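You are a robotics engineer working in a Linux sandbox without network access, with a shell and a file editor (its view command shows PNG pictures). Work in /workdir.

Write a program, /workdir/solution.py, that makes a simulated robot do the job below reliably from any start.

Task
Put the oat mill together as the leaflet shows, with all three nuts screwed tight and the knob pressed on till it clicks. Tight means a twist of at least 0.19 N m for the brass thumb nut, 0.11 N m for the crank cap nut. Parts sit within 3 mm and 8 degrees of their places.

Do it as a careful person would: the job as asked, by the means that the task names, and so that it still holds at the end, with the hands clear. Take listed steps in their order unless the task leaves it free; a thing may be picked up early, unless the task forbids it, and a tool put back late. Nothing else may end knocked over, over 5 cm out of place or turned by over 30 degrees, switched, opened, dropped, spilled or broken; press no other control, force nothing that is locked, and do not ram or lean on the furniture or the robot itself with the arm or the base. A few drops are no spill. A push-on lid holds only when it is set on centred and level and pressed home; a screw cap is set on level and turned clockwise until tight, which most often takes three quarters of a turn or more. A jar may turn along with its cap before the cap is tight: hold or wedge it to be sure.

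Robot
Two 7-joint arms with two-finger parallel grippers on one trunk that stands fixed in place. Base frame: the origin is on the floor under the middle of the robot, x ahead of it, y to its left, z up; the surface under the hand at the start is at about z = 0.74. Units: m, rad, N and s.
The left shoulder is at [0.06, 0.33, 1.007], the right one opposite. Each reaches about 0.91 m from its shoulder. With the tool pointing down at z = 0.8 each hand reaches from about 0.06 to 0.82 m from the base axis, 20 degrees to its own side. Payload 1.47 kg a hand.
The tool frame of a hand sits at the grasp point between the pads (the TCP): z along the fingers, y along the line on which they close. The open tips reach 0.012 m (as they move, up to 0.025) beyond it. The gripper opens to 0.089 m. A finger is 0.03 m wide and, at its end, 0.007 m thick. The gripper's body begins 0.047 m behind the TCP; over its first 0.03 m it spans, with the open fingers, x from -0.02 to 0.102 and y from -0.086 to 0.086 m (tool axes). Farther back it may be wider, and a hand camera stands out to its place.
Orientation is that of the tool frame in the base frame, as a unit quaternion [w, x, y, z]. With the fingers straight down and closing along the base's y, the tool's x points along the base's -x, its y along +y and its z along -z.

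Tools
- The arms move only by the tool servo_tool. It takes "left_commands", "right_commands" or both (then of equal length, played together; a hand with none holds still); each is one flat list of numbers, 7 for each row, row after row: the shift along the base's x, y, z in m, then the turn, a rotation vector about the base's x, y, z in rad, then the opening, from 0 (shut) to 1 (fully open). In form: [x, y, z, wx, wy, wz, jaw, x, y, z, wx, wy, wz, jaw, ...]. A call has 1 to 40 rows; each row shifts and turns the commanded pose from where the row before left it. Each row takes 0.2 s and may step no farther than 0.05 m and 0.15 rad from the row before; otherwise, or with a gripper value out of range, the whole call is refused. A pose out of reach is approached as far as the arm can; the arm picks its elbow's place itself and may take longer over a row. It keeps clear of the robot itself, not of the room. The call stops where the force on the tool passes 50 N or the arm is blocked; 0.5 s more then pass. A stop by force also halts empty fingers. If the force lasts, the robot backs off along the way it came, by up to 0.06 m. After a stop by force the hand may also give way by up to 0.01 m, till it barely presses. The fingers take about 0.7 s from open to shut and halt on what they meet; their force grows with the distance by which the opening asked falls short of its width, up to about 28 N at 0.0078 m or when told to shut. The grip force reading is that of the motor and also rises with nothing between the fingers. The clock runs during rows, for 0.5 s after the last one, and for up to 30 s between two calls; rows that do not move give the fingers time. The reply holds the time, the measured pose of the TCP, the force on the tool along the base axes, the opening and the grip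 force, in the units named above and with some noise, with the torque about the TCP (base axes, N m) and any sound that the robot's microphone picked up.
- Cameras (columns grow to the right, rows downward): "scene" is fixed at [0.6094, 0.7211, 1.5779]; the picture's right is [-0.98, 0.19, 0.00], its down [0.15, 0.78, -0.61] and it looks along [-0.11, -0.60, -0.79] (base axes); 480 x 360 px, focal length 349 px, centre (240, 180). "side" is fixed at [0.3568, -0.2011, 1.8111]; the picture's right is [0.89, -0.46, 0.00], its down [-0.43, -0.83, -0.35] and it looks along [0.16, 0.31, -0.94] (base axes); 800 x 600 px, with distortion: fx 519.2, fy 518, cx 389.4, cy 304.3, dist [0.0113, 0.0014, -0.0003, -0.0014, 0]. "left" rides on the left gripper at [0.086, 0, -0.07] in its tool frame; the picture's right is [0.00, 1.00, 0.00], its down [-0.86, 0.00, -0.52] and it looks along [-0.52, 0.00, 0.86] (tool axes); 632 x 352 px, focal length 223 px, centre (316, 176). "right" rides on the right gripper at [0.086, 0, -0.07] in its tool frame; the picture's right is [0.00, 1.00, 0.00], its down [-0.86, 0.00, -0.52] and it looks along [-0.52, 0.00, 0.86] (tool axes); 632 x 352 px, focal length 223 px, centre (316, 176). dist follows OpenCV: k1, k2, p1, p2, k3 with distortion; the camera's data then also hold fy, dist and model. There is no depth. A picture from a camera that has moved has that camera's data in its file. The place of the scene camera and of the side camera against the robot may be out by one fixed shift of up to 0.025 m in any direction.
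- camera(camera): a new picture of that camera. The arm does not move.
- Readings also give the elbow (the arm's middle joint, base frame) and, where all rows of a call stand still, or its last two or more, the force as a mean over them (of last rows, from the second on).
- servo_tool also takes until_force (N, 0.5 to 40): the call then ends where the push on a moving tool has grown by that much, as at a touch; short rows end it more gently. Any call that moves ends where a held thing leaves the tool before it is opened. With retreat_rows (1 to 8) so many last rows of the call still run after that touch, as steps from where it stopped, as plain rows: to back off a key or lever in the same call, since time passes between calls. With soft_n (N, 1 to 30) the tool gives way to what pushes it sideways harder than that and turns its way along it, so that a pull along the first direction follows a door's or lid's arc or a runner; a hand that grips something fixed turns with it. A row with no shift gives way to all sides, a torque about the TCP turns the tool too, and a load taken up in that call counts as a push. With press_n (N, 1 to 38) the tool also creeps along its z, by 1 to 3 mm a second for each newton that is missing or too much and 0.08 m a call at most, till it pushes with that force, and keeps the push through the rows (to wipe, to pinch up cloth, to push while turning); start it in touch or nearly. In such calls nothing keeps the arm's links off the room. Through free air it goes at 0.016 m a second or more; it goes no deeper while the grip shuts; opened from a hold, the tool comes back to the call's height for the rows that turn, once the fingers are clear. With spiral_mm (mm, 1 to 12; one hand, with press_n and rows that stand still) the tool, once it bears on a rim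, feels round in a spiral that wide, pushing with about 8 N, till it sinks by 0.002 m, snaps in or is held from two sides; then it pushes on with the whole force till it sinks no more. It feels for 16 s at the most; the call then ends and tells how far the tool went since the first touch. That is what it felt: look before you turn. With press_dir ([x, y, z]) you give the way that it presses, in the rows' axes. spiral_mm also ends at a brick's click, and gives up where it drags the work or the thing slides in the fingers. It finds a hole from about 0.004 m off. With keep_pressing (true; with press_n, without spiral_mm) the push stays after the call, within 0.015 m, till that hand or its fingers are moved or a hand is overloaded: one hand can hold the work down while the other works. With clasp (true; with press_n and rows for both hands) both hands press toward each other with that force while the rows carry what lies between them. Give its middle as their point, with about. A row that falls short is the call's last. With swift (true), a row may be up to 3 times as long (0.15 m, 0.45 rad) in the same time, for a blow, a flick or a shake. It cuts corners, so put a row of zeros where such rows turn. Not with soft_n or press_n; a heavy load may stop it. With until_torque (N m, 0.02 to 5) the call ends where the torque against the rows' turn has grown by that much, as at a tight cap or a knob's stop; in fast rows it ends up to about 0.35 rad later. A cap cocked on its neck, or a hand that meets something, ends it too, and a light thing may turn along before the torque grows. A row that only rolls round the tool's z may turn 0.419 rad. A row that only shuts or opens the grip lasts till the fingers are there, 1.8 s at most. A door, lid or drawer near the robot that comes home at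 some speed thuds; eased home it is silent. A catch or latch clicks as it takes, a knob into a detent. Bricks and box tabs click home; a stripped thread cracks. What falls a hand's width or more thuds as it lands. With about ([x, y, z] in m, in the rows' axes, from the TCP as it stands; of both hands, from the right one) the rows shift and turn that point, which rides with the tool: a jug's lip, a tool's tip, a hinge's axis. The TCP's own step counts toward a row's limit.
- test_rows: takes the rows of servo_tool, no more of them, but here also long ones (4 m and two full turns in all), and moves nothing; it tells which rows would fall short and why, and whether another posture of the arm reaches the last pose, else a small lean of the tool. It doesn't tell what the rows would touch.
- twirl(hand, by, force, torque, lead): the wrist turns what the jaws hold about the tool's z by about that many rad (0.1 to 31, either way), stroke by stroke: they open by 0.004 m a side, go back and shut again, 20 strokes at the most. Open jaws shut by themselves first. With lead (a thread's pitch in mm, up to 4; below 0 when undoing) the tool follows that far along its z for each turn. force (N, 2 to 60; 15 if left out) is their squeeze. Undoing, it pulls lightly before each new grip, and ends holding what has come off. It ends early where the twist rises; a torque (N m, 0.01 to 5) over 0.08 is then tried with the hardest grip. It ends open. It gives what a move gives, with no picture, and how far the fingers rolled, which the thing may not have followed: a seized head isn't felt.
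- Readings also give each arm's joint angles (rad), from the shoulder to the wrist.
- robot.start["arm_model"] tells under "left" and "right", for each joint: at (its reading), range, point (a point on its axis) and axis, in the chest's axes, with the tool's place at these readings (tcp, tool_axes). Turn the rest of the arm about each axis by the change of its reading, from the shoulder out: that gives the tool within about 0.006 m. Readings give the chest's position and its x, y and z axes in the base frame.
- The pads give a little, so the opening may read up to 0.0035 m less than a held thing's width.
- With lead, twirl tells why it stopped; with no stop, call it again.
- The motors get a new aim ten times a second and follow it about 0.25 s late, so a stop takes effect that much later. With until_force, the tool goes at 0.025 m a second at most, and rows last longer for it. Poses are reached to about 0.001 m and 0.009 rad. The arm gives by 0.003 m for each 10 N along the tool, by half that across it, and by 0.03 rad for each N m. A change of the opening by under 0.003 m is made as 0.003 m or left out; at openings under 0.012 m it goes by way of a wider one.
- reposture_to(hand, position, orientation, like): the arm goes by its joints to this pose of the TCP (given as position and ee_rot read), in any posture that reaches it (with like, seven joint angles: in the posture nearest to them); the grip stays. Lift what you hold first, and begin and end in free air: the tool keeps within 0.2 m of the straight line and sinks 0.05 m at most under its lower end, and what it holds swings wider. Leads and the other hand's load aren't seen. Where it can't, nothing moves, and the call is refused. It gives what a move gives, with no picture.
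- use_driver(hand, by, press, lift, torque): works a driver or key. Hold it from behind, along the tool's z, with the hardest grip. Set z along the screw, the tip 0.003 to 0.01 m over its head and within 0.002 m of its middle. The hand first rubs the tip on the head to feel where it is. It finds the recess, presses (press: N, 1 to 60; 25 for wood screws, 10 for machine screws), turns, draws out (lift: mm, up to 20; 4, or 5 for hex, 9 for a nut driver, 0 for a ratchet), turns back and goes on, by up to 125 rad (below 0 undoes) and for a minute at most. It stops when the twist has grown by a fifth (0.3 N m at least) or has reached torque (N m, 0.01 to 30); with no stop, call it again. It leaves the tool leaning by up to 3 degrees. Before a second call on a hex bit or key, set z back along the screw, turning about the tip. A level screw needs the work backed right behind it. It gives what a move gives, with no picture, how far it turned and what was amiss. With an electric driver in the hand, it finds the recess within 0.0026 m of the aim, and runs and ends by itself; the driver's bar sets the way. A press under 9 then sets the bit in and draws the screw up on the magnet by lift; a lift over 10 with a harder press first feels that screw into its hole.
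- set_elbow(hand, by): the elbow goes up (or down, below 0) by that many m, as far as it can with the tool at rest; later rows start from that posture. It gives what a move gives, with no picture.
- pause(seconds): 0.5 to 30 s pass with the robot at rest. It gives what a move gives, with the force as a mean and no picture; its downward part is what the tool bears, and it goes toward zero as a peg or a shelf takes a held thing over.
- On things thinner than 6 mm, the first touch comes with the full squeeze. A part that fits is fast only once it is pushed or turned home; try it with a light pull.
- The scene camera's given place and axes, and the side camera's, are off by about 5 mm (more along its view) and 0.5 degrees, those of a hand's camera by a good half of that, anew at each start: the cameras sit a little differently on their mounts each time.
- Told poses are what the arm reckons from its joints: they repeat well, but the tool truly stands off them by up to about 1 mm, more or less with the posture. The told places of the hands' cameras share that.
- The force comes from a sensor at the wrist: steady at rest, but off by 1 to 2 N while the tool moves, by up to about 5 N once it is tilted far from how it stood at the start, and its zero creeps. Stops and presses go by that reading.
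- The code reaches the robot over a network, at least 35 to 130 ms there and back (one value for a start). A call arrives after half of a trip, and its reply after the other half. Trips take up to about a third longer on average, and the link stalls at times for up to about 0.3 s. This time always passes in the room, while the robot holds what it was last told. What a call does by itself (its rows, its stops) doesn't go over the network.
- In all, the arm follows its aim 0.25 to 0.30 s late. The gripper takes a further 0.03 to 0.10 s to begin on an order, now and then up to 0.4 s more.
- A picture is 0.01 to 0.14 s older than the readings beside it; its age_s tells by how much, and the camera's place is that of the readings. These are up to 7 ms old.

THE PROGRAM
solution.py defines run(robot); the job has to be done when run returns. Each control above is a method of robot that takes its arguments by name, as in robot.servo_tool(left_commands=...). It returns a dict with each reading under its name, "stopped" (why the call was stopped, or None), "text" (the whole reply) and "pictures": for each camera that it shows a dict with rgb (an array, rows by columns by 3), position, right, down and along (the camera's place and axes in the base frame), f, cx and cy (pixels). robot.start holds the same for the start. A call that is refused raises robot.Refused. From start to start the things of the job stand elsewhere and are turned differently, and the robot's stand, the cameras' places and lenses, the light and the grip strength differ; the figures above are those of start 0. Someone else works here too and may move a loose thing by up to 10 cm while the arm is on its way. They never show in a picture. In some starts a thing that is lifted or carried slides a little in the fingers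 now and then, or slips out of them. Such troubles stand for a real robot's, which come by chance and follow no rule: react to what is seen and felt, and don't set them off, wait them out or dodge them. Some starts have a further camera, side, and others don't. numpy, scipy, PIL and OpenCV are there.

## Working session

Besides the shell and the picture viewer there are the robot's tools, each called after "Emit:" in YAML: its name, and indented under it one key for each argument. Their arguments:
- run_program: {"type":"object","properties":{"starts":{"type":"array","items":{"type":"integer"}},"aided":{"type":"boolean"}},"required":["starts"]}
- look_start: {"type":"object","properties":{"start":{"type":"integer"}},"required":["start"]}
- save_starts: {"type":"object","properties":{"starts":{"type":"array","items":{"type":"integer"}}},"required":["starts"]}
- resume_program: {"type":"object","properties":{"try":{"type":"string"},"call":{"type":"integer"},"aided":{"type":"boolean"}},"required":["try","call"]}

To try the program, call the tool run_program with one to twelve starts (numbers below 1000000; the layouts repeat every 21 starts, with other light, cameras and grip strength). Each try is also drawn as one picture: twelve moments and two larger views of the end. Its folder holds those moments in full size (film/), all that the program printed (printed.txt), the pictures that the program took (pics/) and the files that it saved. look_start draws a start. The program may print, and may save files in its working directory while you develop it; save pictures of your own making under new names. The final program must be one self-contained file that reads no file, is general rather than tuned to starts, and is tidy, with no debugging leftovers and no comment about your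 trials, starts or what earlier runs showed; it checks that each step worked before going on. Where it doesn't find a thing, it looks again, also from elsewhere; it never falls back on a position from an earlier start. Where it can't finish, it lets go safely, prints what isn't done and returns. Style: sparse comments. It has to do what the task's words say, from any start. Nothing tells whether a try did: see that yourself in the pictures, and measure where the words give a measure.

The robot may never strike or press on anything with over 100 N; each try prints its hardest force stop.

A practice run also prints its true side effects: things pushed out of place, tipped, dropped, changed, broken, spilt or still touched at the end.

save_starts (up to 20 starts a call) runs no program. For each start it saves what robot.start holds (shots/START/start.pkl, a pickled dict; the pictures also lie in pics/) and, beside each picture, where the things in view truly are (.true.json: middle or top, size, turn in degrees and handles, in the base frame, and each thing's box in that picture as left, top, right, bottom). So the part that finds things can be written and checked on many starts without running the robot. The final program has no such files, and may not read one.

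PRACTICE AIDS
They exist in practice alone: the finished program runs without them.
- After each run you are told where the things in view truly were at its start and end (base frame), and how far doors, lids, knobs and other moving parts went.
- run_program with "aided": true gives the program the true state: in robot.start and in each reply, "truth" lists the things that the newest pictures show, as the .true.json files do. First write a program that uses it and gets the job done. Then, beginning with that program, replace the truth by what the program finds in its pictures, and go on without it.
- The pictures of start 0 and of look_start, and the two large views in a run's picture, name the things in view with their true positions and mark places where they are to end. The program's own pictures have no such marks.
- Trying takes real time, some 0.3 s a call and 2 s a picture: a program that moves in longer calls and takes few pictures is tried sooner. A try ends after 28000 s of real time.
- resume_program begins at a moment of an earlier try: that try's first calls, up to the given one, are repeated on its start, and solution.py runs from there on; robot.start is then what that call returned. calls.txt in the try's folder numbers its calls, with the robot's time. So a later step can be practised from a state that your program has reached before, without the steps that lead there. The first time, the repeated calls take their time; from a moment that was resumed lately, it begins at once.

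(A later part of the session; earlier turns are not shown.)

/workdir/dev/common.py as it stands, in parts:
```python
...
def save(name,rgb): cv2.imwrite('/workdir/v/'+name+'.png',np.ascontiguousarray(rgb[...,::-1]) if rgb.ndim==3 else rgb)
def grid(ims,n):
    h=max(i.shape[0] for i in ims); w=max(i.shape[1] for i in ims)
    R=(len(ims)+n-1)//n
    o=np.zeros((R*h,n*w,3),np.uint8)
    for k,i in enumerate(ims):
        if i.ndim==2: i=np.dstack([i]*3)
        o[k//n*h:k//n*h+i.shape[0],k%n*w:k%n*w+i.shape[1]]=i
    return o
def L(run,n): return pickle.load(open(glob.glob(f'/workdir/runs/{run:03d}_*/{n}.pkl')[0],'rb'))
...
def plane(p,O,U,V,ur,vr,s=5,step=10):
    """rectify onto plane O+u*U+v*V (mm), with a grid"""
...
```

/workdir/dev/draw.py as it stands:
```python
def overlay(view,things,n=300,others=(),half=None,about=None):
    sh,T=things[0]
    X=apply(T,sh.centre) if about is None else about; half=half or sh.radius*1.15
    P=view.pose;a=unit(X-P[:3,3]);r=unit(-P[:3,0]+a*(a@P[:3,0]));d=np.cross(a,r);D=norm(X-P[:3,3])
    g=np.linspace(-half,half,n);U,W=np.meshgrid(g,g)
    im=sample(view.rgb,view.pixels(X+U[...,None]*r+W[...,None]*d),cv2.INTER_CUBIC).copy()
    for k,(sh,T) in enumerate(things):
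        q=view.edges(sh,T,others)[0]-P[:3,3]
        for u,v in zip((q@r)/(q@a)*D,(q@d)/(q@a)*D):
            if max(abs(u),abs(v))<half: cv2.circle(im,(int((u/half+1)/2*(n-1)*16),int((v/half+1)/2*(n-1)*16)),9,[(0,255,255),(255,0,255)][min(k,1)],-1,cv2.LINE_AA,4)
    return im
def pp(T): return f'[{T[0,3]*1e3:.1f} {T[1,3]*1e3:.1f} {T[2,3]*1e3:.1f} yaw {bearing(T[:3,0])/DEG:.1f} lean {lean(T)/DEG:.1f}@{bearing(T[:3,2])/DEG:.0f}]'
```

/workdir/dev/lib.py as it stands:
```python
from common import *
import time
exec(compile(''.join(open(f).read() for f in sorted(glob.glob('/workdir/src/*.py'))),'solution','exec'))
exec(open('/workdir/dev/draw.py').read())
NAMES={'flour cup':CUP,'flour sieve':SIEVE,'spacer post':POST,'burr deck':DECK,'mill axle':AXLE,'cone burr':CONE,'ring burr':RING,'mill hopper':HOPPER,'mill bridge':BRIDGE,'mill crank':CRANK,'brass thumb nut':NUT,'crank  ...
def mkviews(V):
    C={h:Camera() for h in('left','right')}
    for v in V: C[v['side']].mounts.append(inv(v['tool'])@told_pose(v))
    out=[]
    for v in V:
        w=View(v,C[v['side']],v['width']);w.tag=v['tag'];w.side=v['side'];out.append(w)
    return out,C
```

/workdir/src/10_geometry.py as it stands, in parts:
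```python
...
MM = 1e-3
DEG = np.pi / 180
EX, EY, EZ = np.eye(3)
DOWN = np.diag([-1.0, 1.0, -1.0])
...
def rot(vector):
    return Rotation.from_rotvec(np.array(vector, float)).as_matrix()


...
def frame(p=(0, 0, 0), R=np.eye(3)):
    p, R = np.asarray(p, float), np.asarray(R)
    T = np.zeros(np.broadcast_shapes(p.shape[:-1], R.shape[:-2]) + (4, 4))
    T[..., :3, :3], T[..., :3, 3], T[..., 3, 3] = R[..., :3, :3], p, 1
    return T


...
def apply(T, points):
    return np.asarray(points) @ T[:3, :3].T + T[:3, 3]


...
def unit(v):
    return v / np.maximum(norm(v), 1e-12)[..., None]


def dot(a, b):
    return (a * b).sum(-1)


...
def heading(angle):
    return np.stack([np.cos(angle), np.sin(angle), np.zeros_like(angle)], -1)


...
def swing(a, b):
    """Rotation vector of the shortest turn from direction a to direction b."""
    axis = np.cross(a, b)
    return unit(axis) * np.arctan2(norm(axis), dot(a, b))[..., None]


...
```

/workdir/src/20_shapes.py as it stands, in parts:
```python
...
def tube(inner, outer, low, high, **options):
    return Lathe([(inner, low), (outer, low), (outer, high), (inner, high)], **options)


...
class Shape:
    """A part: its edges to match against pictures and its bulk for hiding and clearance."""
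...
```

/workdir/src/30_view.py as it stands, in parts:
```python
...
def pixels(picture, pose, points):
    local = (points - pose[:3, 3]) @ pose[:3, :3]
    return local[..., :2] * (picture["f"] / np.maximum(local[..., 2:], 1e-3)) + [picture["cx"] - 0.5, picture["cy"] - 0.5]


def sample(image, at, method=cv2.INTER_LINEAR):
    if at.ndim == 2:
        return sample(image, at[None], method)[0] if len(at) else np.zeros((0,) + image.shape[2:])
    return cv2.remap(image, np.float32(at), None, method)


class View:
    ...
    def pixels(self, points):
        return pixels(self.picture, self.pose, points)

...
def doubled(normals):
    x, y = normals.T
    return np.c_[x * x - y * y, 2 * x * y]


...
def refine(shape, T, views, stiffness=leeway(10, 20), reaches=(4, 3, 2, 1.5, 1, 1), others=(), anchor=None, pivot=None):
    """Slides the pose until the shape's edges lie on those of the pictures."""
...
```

View /workdir/v/a.png

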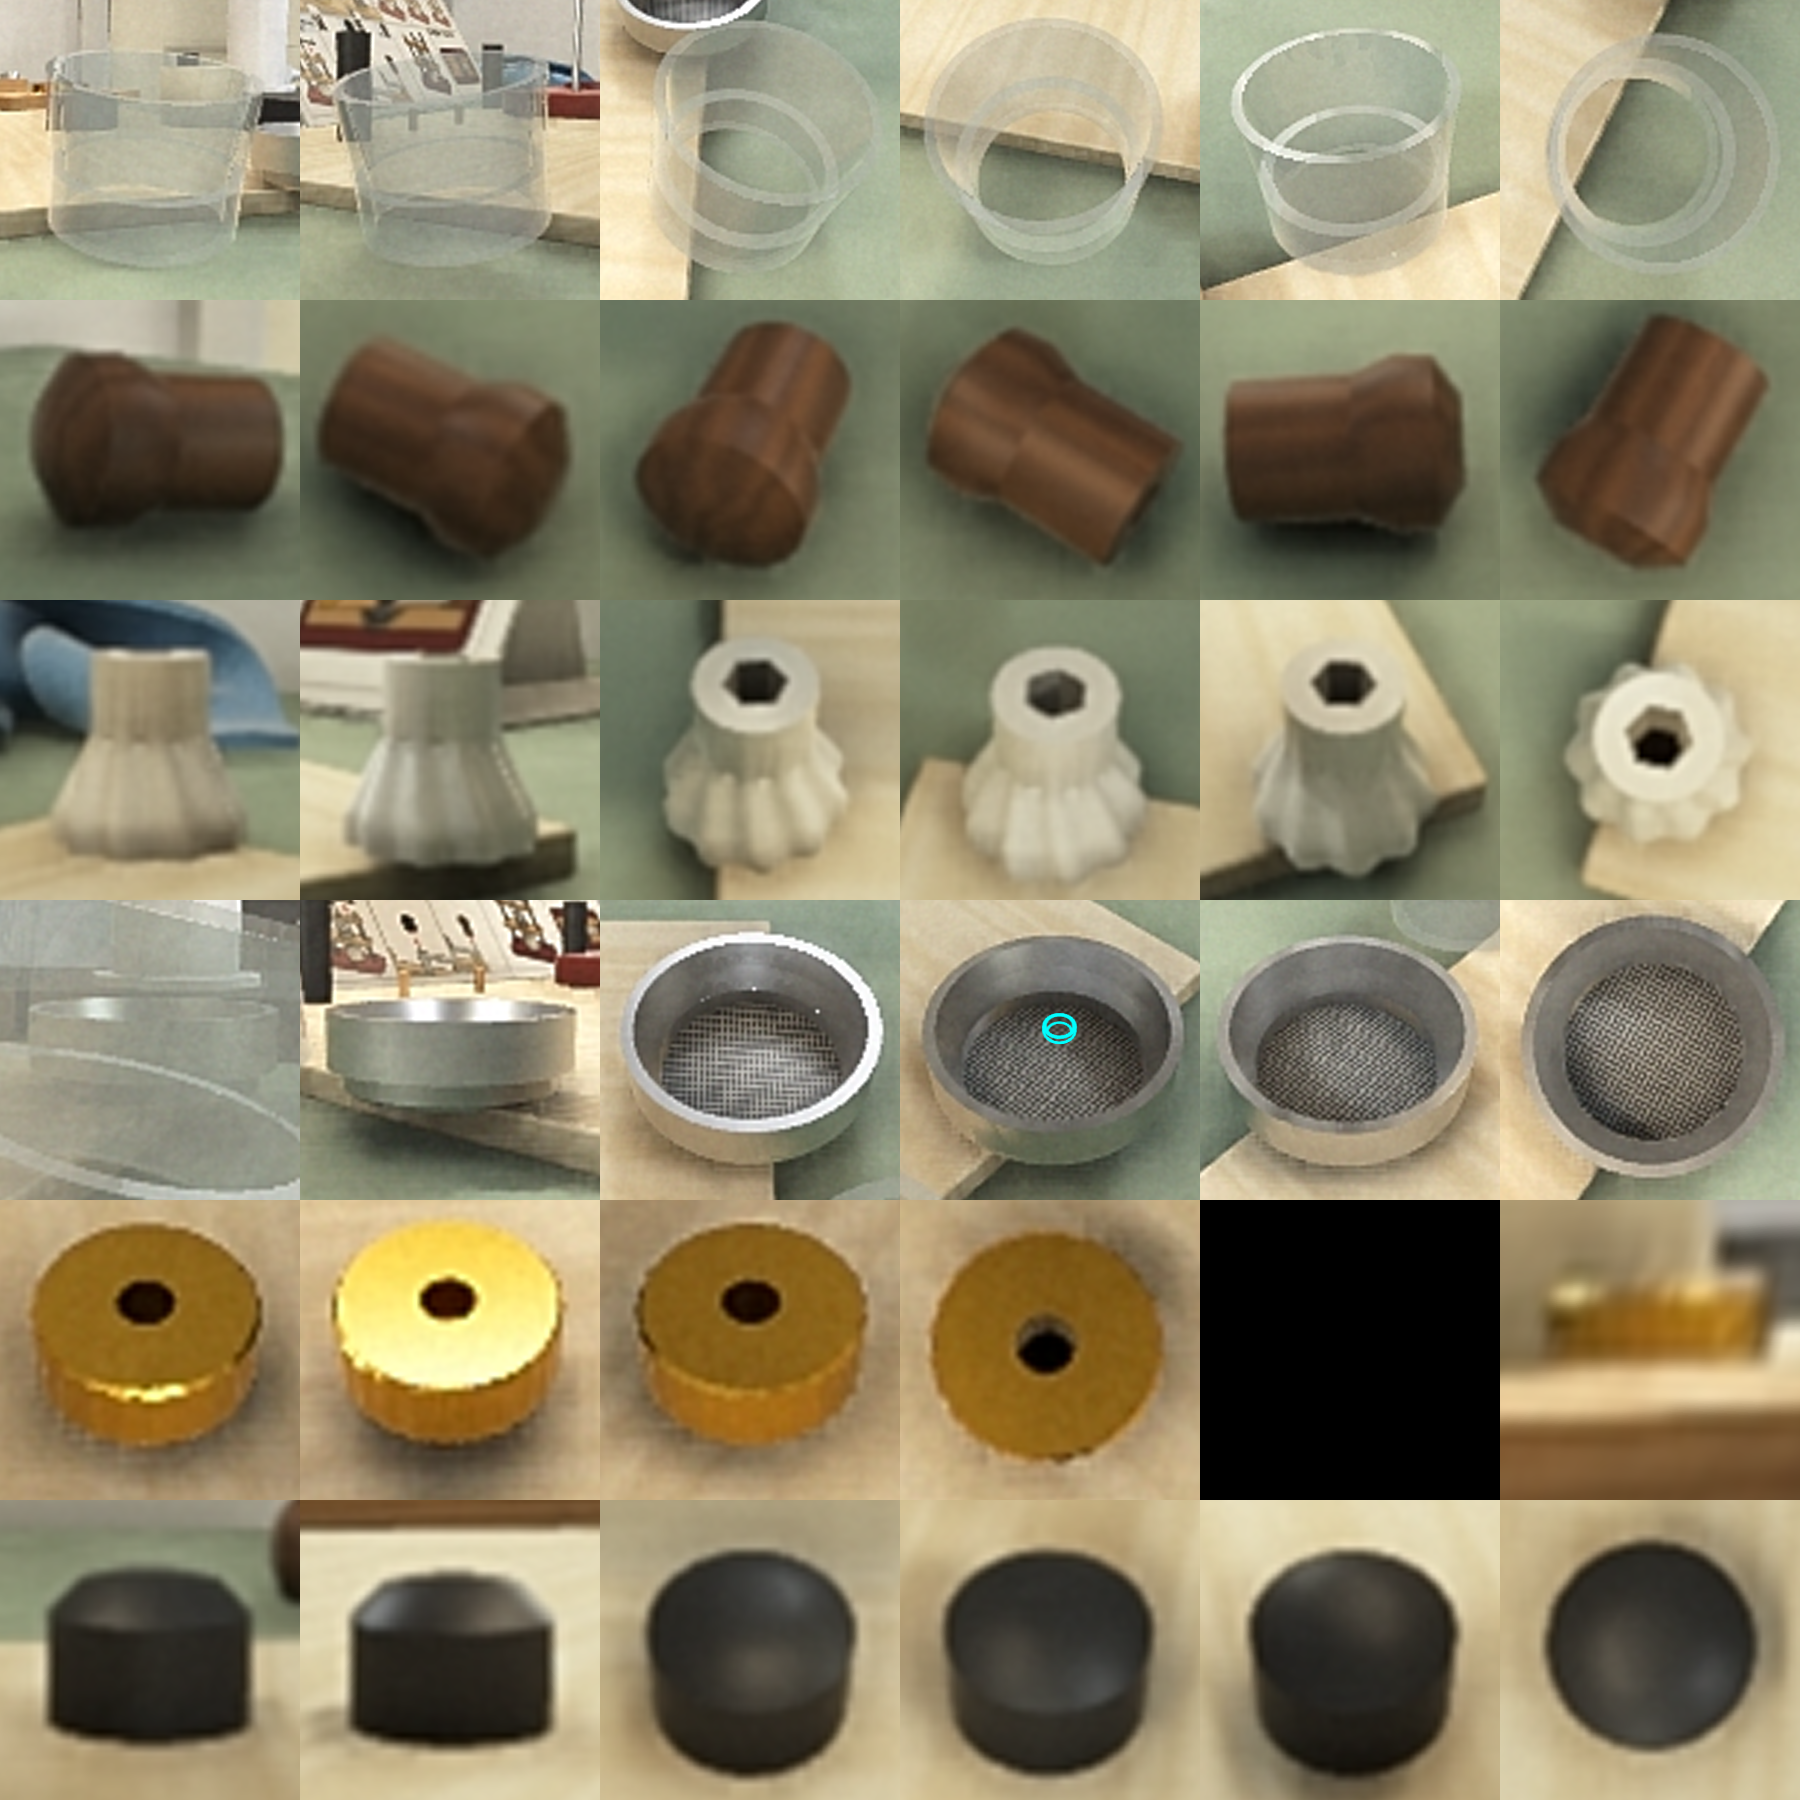

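```bash
cd /workdir/dev && cat > q.py <<'E'
from lib import *
V,C=mkviews(L(9,'views'))
for h,x in(('left',[-1.14,-2.14,-4.06,-0.11,0.14,-0.24]),('right',[0.44,-0.3,-5.15,0.37,-0.11,-0.14])): x=np.array(x);C[h].error=frame(x[:3]*MM,rot(x[3:]*DEG))
def P(x,y,z,l=0,az=0): return frame(np.array([x,y,z])*MM,rot(swing(EZ,EZ*np.cos(l*DEG)+np.sin(l*DEG)*heading(az*DEG))))
def heat(T,vs,R=32,Z=(-4,46),s=8):
    r=np.arange(0,R*s)/s;z=np.arange(Z[1]*s,Z[0]*s,-1)/s;A,B=np.meshgrid(r,z);S=0
    for v in vs:
        for a in np.arange(0,6.28,.1):
            X=apply(T,(A[...,None]*heading(a)+B[...,None]*EZ)*MM);u=v.pixels(X);t=unit(v.pixels(X+T[:3,:3]@heading(a+np.pi/2)*1e-4)-u);n=t[...,::-1]*[1,-1]
            S=S+dot(sample(v.grain,u),doubled(n.reshape(-1,2)).reshape(n.shape))
    im=cv2.applyColorMap(np.uint8((S/S.max()).clip(0)*255),cv2.COLORMAP_INFERNO)[...,::-1].copy()
    pk=np.argwhere((S==ndimage.maximum_filter(S,13))&(S>.4*S.max()))
    print([(r[j],z[i],round(S[i,j]/S.max(),2)) for i,j in pk].__repr__().replace('np.float64',''))
    for a in range(0,R,5): im[::3,a*s]=[0,255,255];cv2.putText(im,str(a),(a*s,10),0,.4,(255,255,255))
    for a in range(0,Z[1],5): im[(Z[1]-a)*s,::3]=[0,255,255];cv2.putText(im,str(a),(0,(Z[1]-a)*s),0,.4,(255,255,255))
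    return im
ims=[];sil=[]
S={'mill hopper':P(553.9,461.9,745.8,14.3,79),'flour sieve':P(480.4,445.3,749.2),'flour cup':P(433.4,244,749.3),'brass thumb nut':P(481.4,177,749.1),'ring burr':P(511.25,240,749.2),'cone burr':P(723,-264.7,749),'burr deck':P(477.2,33.3,748.9),'knob':P(522.2,-351.5,752.9,87.8,-22),'crank cap nut':P(592,-215.7,749)}
for n,T in S.items():
    vs=[v for v in V if v.tag.split('/')[0]==n]
    if n=='flour sieve': vs=vs[1:]
    if n=='mill hopper':
        sh=Shape('x',[tube(26.3,28.5,41.6,42)]);sh.hides=lambda p,e:p[:,2]<.0419
        T=refine(sh,T,vs[2:]);print(pp(T))
    if n in('knob','crank cap nut','cone burr'):
        for v in (vs[3:] if n=='knob' else vs[:2]):
            U=unit(np.cross(T[:3,2],v.eye-T[:3,3]));Pp=v.pose;p=dict(v.picture,position=Pp[:3,3],right=Pp[:3,0],down=Pp[:3,1],along=Pp[:3,2])
            sil.append(plane(p,T[:3,3],U,-T[:3,2],(-16,16),(-40,6),8,5))
    if n not in('knob','crank cap nut'): print(n);ims.append(heat(T,vs))
save('a',grid(ims+sil,7))
E
python q.py
```

```text
[555.6 462.3 746.2 yaw 0.3 lean 13.7@89]
mill hopper
[((28.5), (42.375), (0.99)), ((25.75), (42.25), (1.0)), ((26.375), (16.625), (0.91)), ((22.625), (16.25), (0.9)), ((27.375), (12.125), (0.49)), ((21.5), (6.75), (0.56)), ((22.625), (1.25), (0.82)), ((26.375), (0.25), (0.64)), ((23.25), (-1.0), (0.71))]
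flour sieve
[((26.25), (21.375), (0.48)), ((24.0), (21.0), (0.62)), ((24.375), (18.0), (1.0)), ((27.0), (17.875), (0.94)), ((25.125), (14.5), (0.42)), ((27.75), (14.125), (0.4)), ((20.0), (6.375), (0.56)), ((15.625), (-0.875), (0.42)), ((26.625), (-1.125), (0.41)), ((26.5), (-3.125), (0.41)), ((29.125), (-3.25), (0.42))]
flour cup
[((26.375), (40.0), (0.41)), ((18.625), (37.625), (0.58)), ((21.625), (37.375), (0.63)), ((24.5), (37.125), (1.0)), ((27.0), (37.0), (0.95)), ((1.75), (36.625), (0.44)), ((21.75), (36.25), (0.62)), ((24.125), (31.875), (0.53)), ((20.5), (30.25), (0.44)), ((22.5), (29.5), (0.48)), ((25.25), (26.875), (0.45)), ((27.75), (4.875), (0.46)), ((23.875), (3.75), (0.45)), ((27.25), (2.75), (0.46)), ((30.125), (1.5), (0.45)), ((26.75), (0.625), (0.49)), ((24.375), (-0.5), (0.49)), ((22.125), (-1.0), (0.41)), ((29.875), (-1.375), (0.41)), ((28.125), (-2.375), (0.41)), ((24.875), (-2.625), (0.48))]
brass thumb nut
[((3.375), (25.375), (0.42)), ((12.25), (16.5), (0.84)), ((3.0), (16.375), (1.0)), ((16.25), (12.125), (0.5)), ((18.5), (9.25), (0.51)), ((2.625), (6.625), (0.46)), ((4.875), (6.625), (0.45)), ((12.5), (6.5), (0.67)), ((17.125), (6.25), (0.54)), ((3.0), (5.25), (0.46)), ((9.25), (1.25), (0.43)), ((15.375), (0.875), (0.55)), ((19.375), (0.875), (0.44)), ((12.75), (0.25), (0.57))]
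ring burr
[((14.875), (27.875), (0.44)), ((16.875), (26.125), (0.41)), ((5.25), (25.75), (0.43)), ((3.25), (23.625), (0.44)), ((21.125), (22.0), (1.0)), ((14.75), (21.75), (0.77)), ((1.0), (21.625), (0.41)), ((22.0), (21.0), (0.99)), ((0.0), (19.75), (0.47)), ((5.75), (19.75), (0.4)), ((12.625), (19.0), (0.55)), ((21.875), (0.75), (0.56)), ((26.875), (-1.25), (0.44)), ((24.5), (-1.875), (0.47)), ((4.25), (-3.25), (0.41)), ((20.25), (-3.25), (0.4))]
cone burr
[((3.0), (35.75), (0.42)), ((4.0), (28.75), (1.0)), ((0.875), (28.625), (0.46)), ((8.75), (28.25), (0.78)), ((13.875), (0.125), (0.44))]
burr deck
[((21.75), (29.125), (0.4)), ((18.375), (28.875), (0.48)), ((4.75), (25.875), (0.57)), ((15.75), (25.5), (0.51)), ((26.0), (24.75), (0.58)), ((29.5), (24.625), (0.42)), ((22.875), (24.5), (0.71)), ((1.875), (23.25), (0.43)), ((23.5), (20.75), (0.8)), ((31.375), (20.625), (0.41)), ((27.125), (20.125), (1.0)), ((1.25), (19.375), (0.41)), ((22.5), (18.875), (0.82)), ((16.875), (18.625), (0.54)), ((29.75), (17.5), (0.44)), ((3.375), (17.375), (0.48)), ((6.625), (16.875), (0.44)), ((24.875), (16.25), (0.49)), ((31.75), (14.875), (0.42)), ((27.75), (13.5), (0.69)), ((31.0), (13.5), (0.44)), ((7.0), (12.5), (0.83)), ((22.5), (12.25), (0.71)), ((17.75), (11.875), (0.93)), ((3.125), (11.125), (0.93)), ((28.625), (9.5), (0.49)), ((31.875), (9.5), (0.44)), ((25.25), (8.875), (0.66)), ((20.5), (8.375), (0.52)), ((27.625), (6.75), (0.56)), ((18.625), (6.125), (0.52)), ((7.375), (5.75), (0.42)), ((2.25), (5.625), (0.5)), ((23.5), (5.5), (0.58)), ((29.125), (5.375), (0.55)), ((25.375), (3.5), (0.61)), ((17.375), (2.125), (0.47)), ((18.0), (0.5), (0.47)), ((26.25), (0.5), (0.49)), ((29.125), (0.0), (0.51)), ((6.375), (-0.625), (0.43)), ((3.25), (-1.375), (0.41)), ((19.375), (-2.0), (0.54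)), ((4.625), (-3.375), (0.48))]
```

View /workdir/v/a.png

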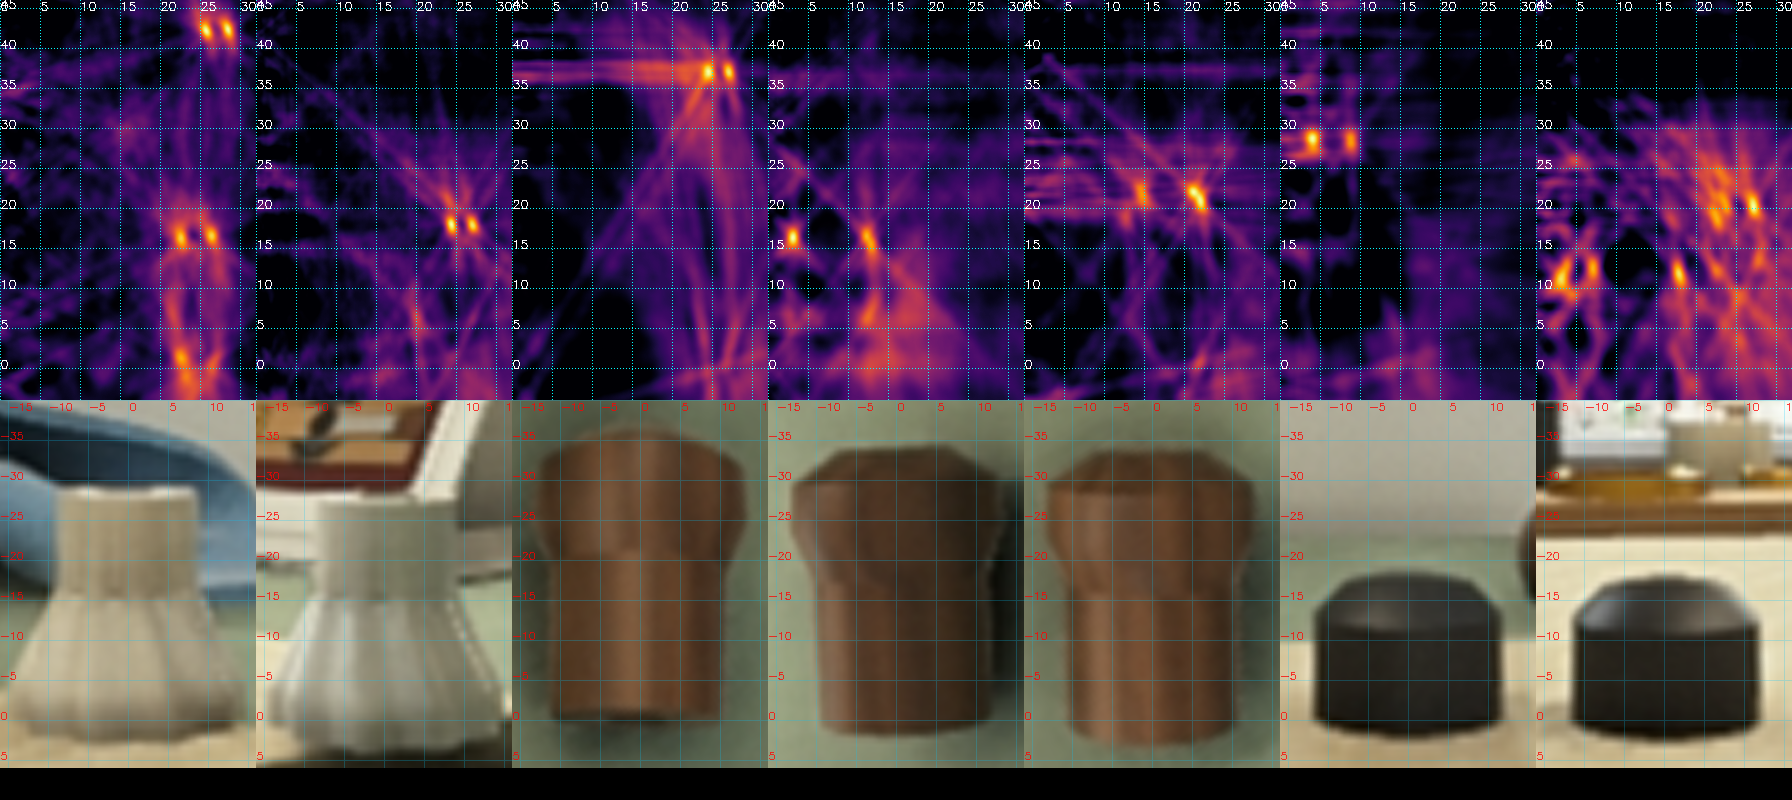

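```bash
cd /workdir/dev && grep -n -B2 -A8 "grip" ../runs/006_start0/solution.py | tail -30; cat > q.py <<'E'
from lib import *
print(L(6,'grip0').keys())
ims=[L(6,f'grip{i}')['rgb'] for i in range(6)]+[L(5,f'grip{i}')['rgb'] for i in (0,2,4)]
save('a',grid(ims,3))
E
python q.py
```

```text
52-    x.go('left',(.44,.04,1.07),Rz(-1.0)@Ry(-np.radians(58.8))@DOWN)
53-    for i,(yaw,jaw) in enumerate([(-1,1),(-2.5708,1),(-4.1416,1),(-4.1416,.6),(-4.1416,.3),(-4.1416,0)]):
54:        x.go('right',(.53,-.1,1.0),Rz(yaw)@DOWN,jaw,hold=4); x.cam('left',f'grip{i}'); x.cam('right',f'own{i}')
dict_keys(['position', 'right', 'down', 'along', 'f', 'cx', 'cy', 'age_s', 'rgb', 'truth', 'tool'])
```

View /workdir/v/a.png

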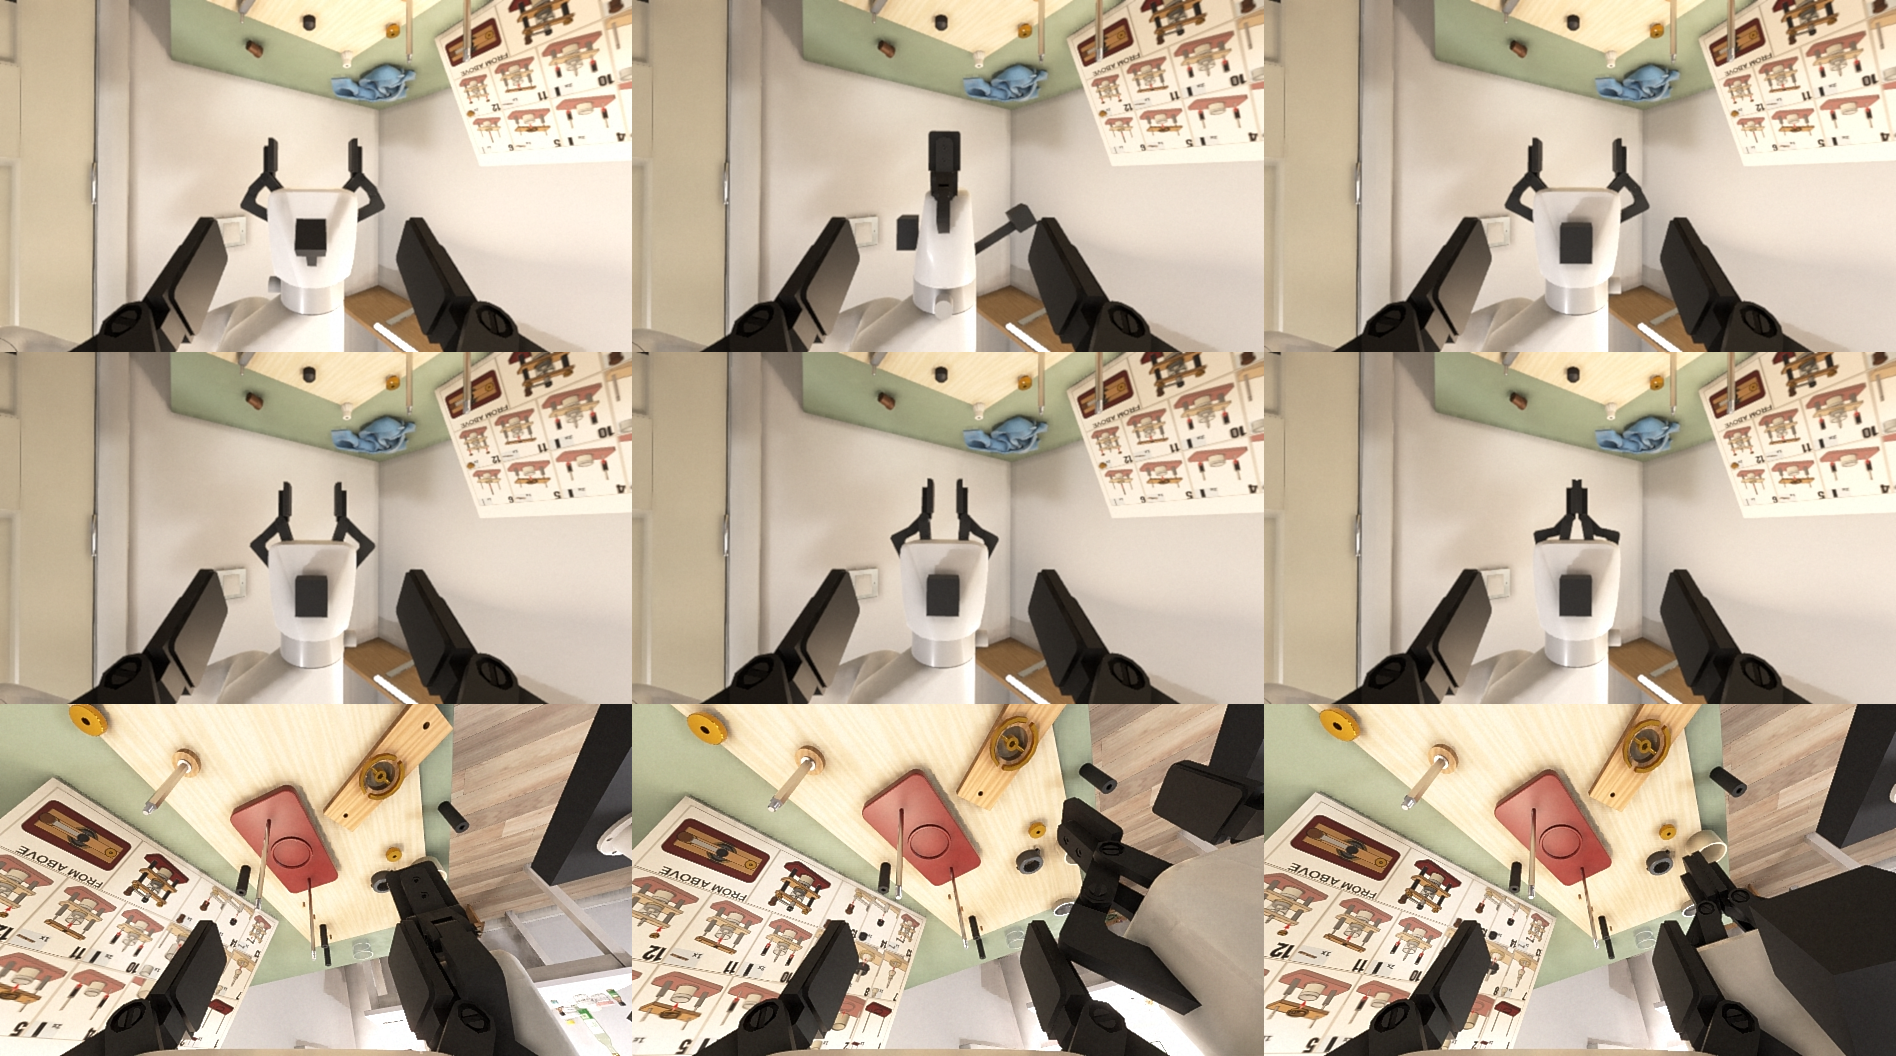

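```bash
cd /workdir/dev && cat > q.py <<'E'
from lib import *
ims=[]
for i,yaw,ax in[(1,-2.5708,0),(2,-4.1416,1),(4,-4.1416,1)]:
    R=rot(EZ*yaw)@DOWN
    ims.append(plane(L(6,f'grip{i}'),(.53,-.1,1.0),R[:,ax],R[:,2],(-90,120) if ax==0 else (-100,100),(-200,40),3,20))
save('a',grid(ims,3))
E
python q.py
```

```text
(no output)
```

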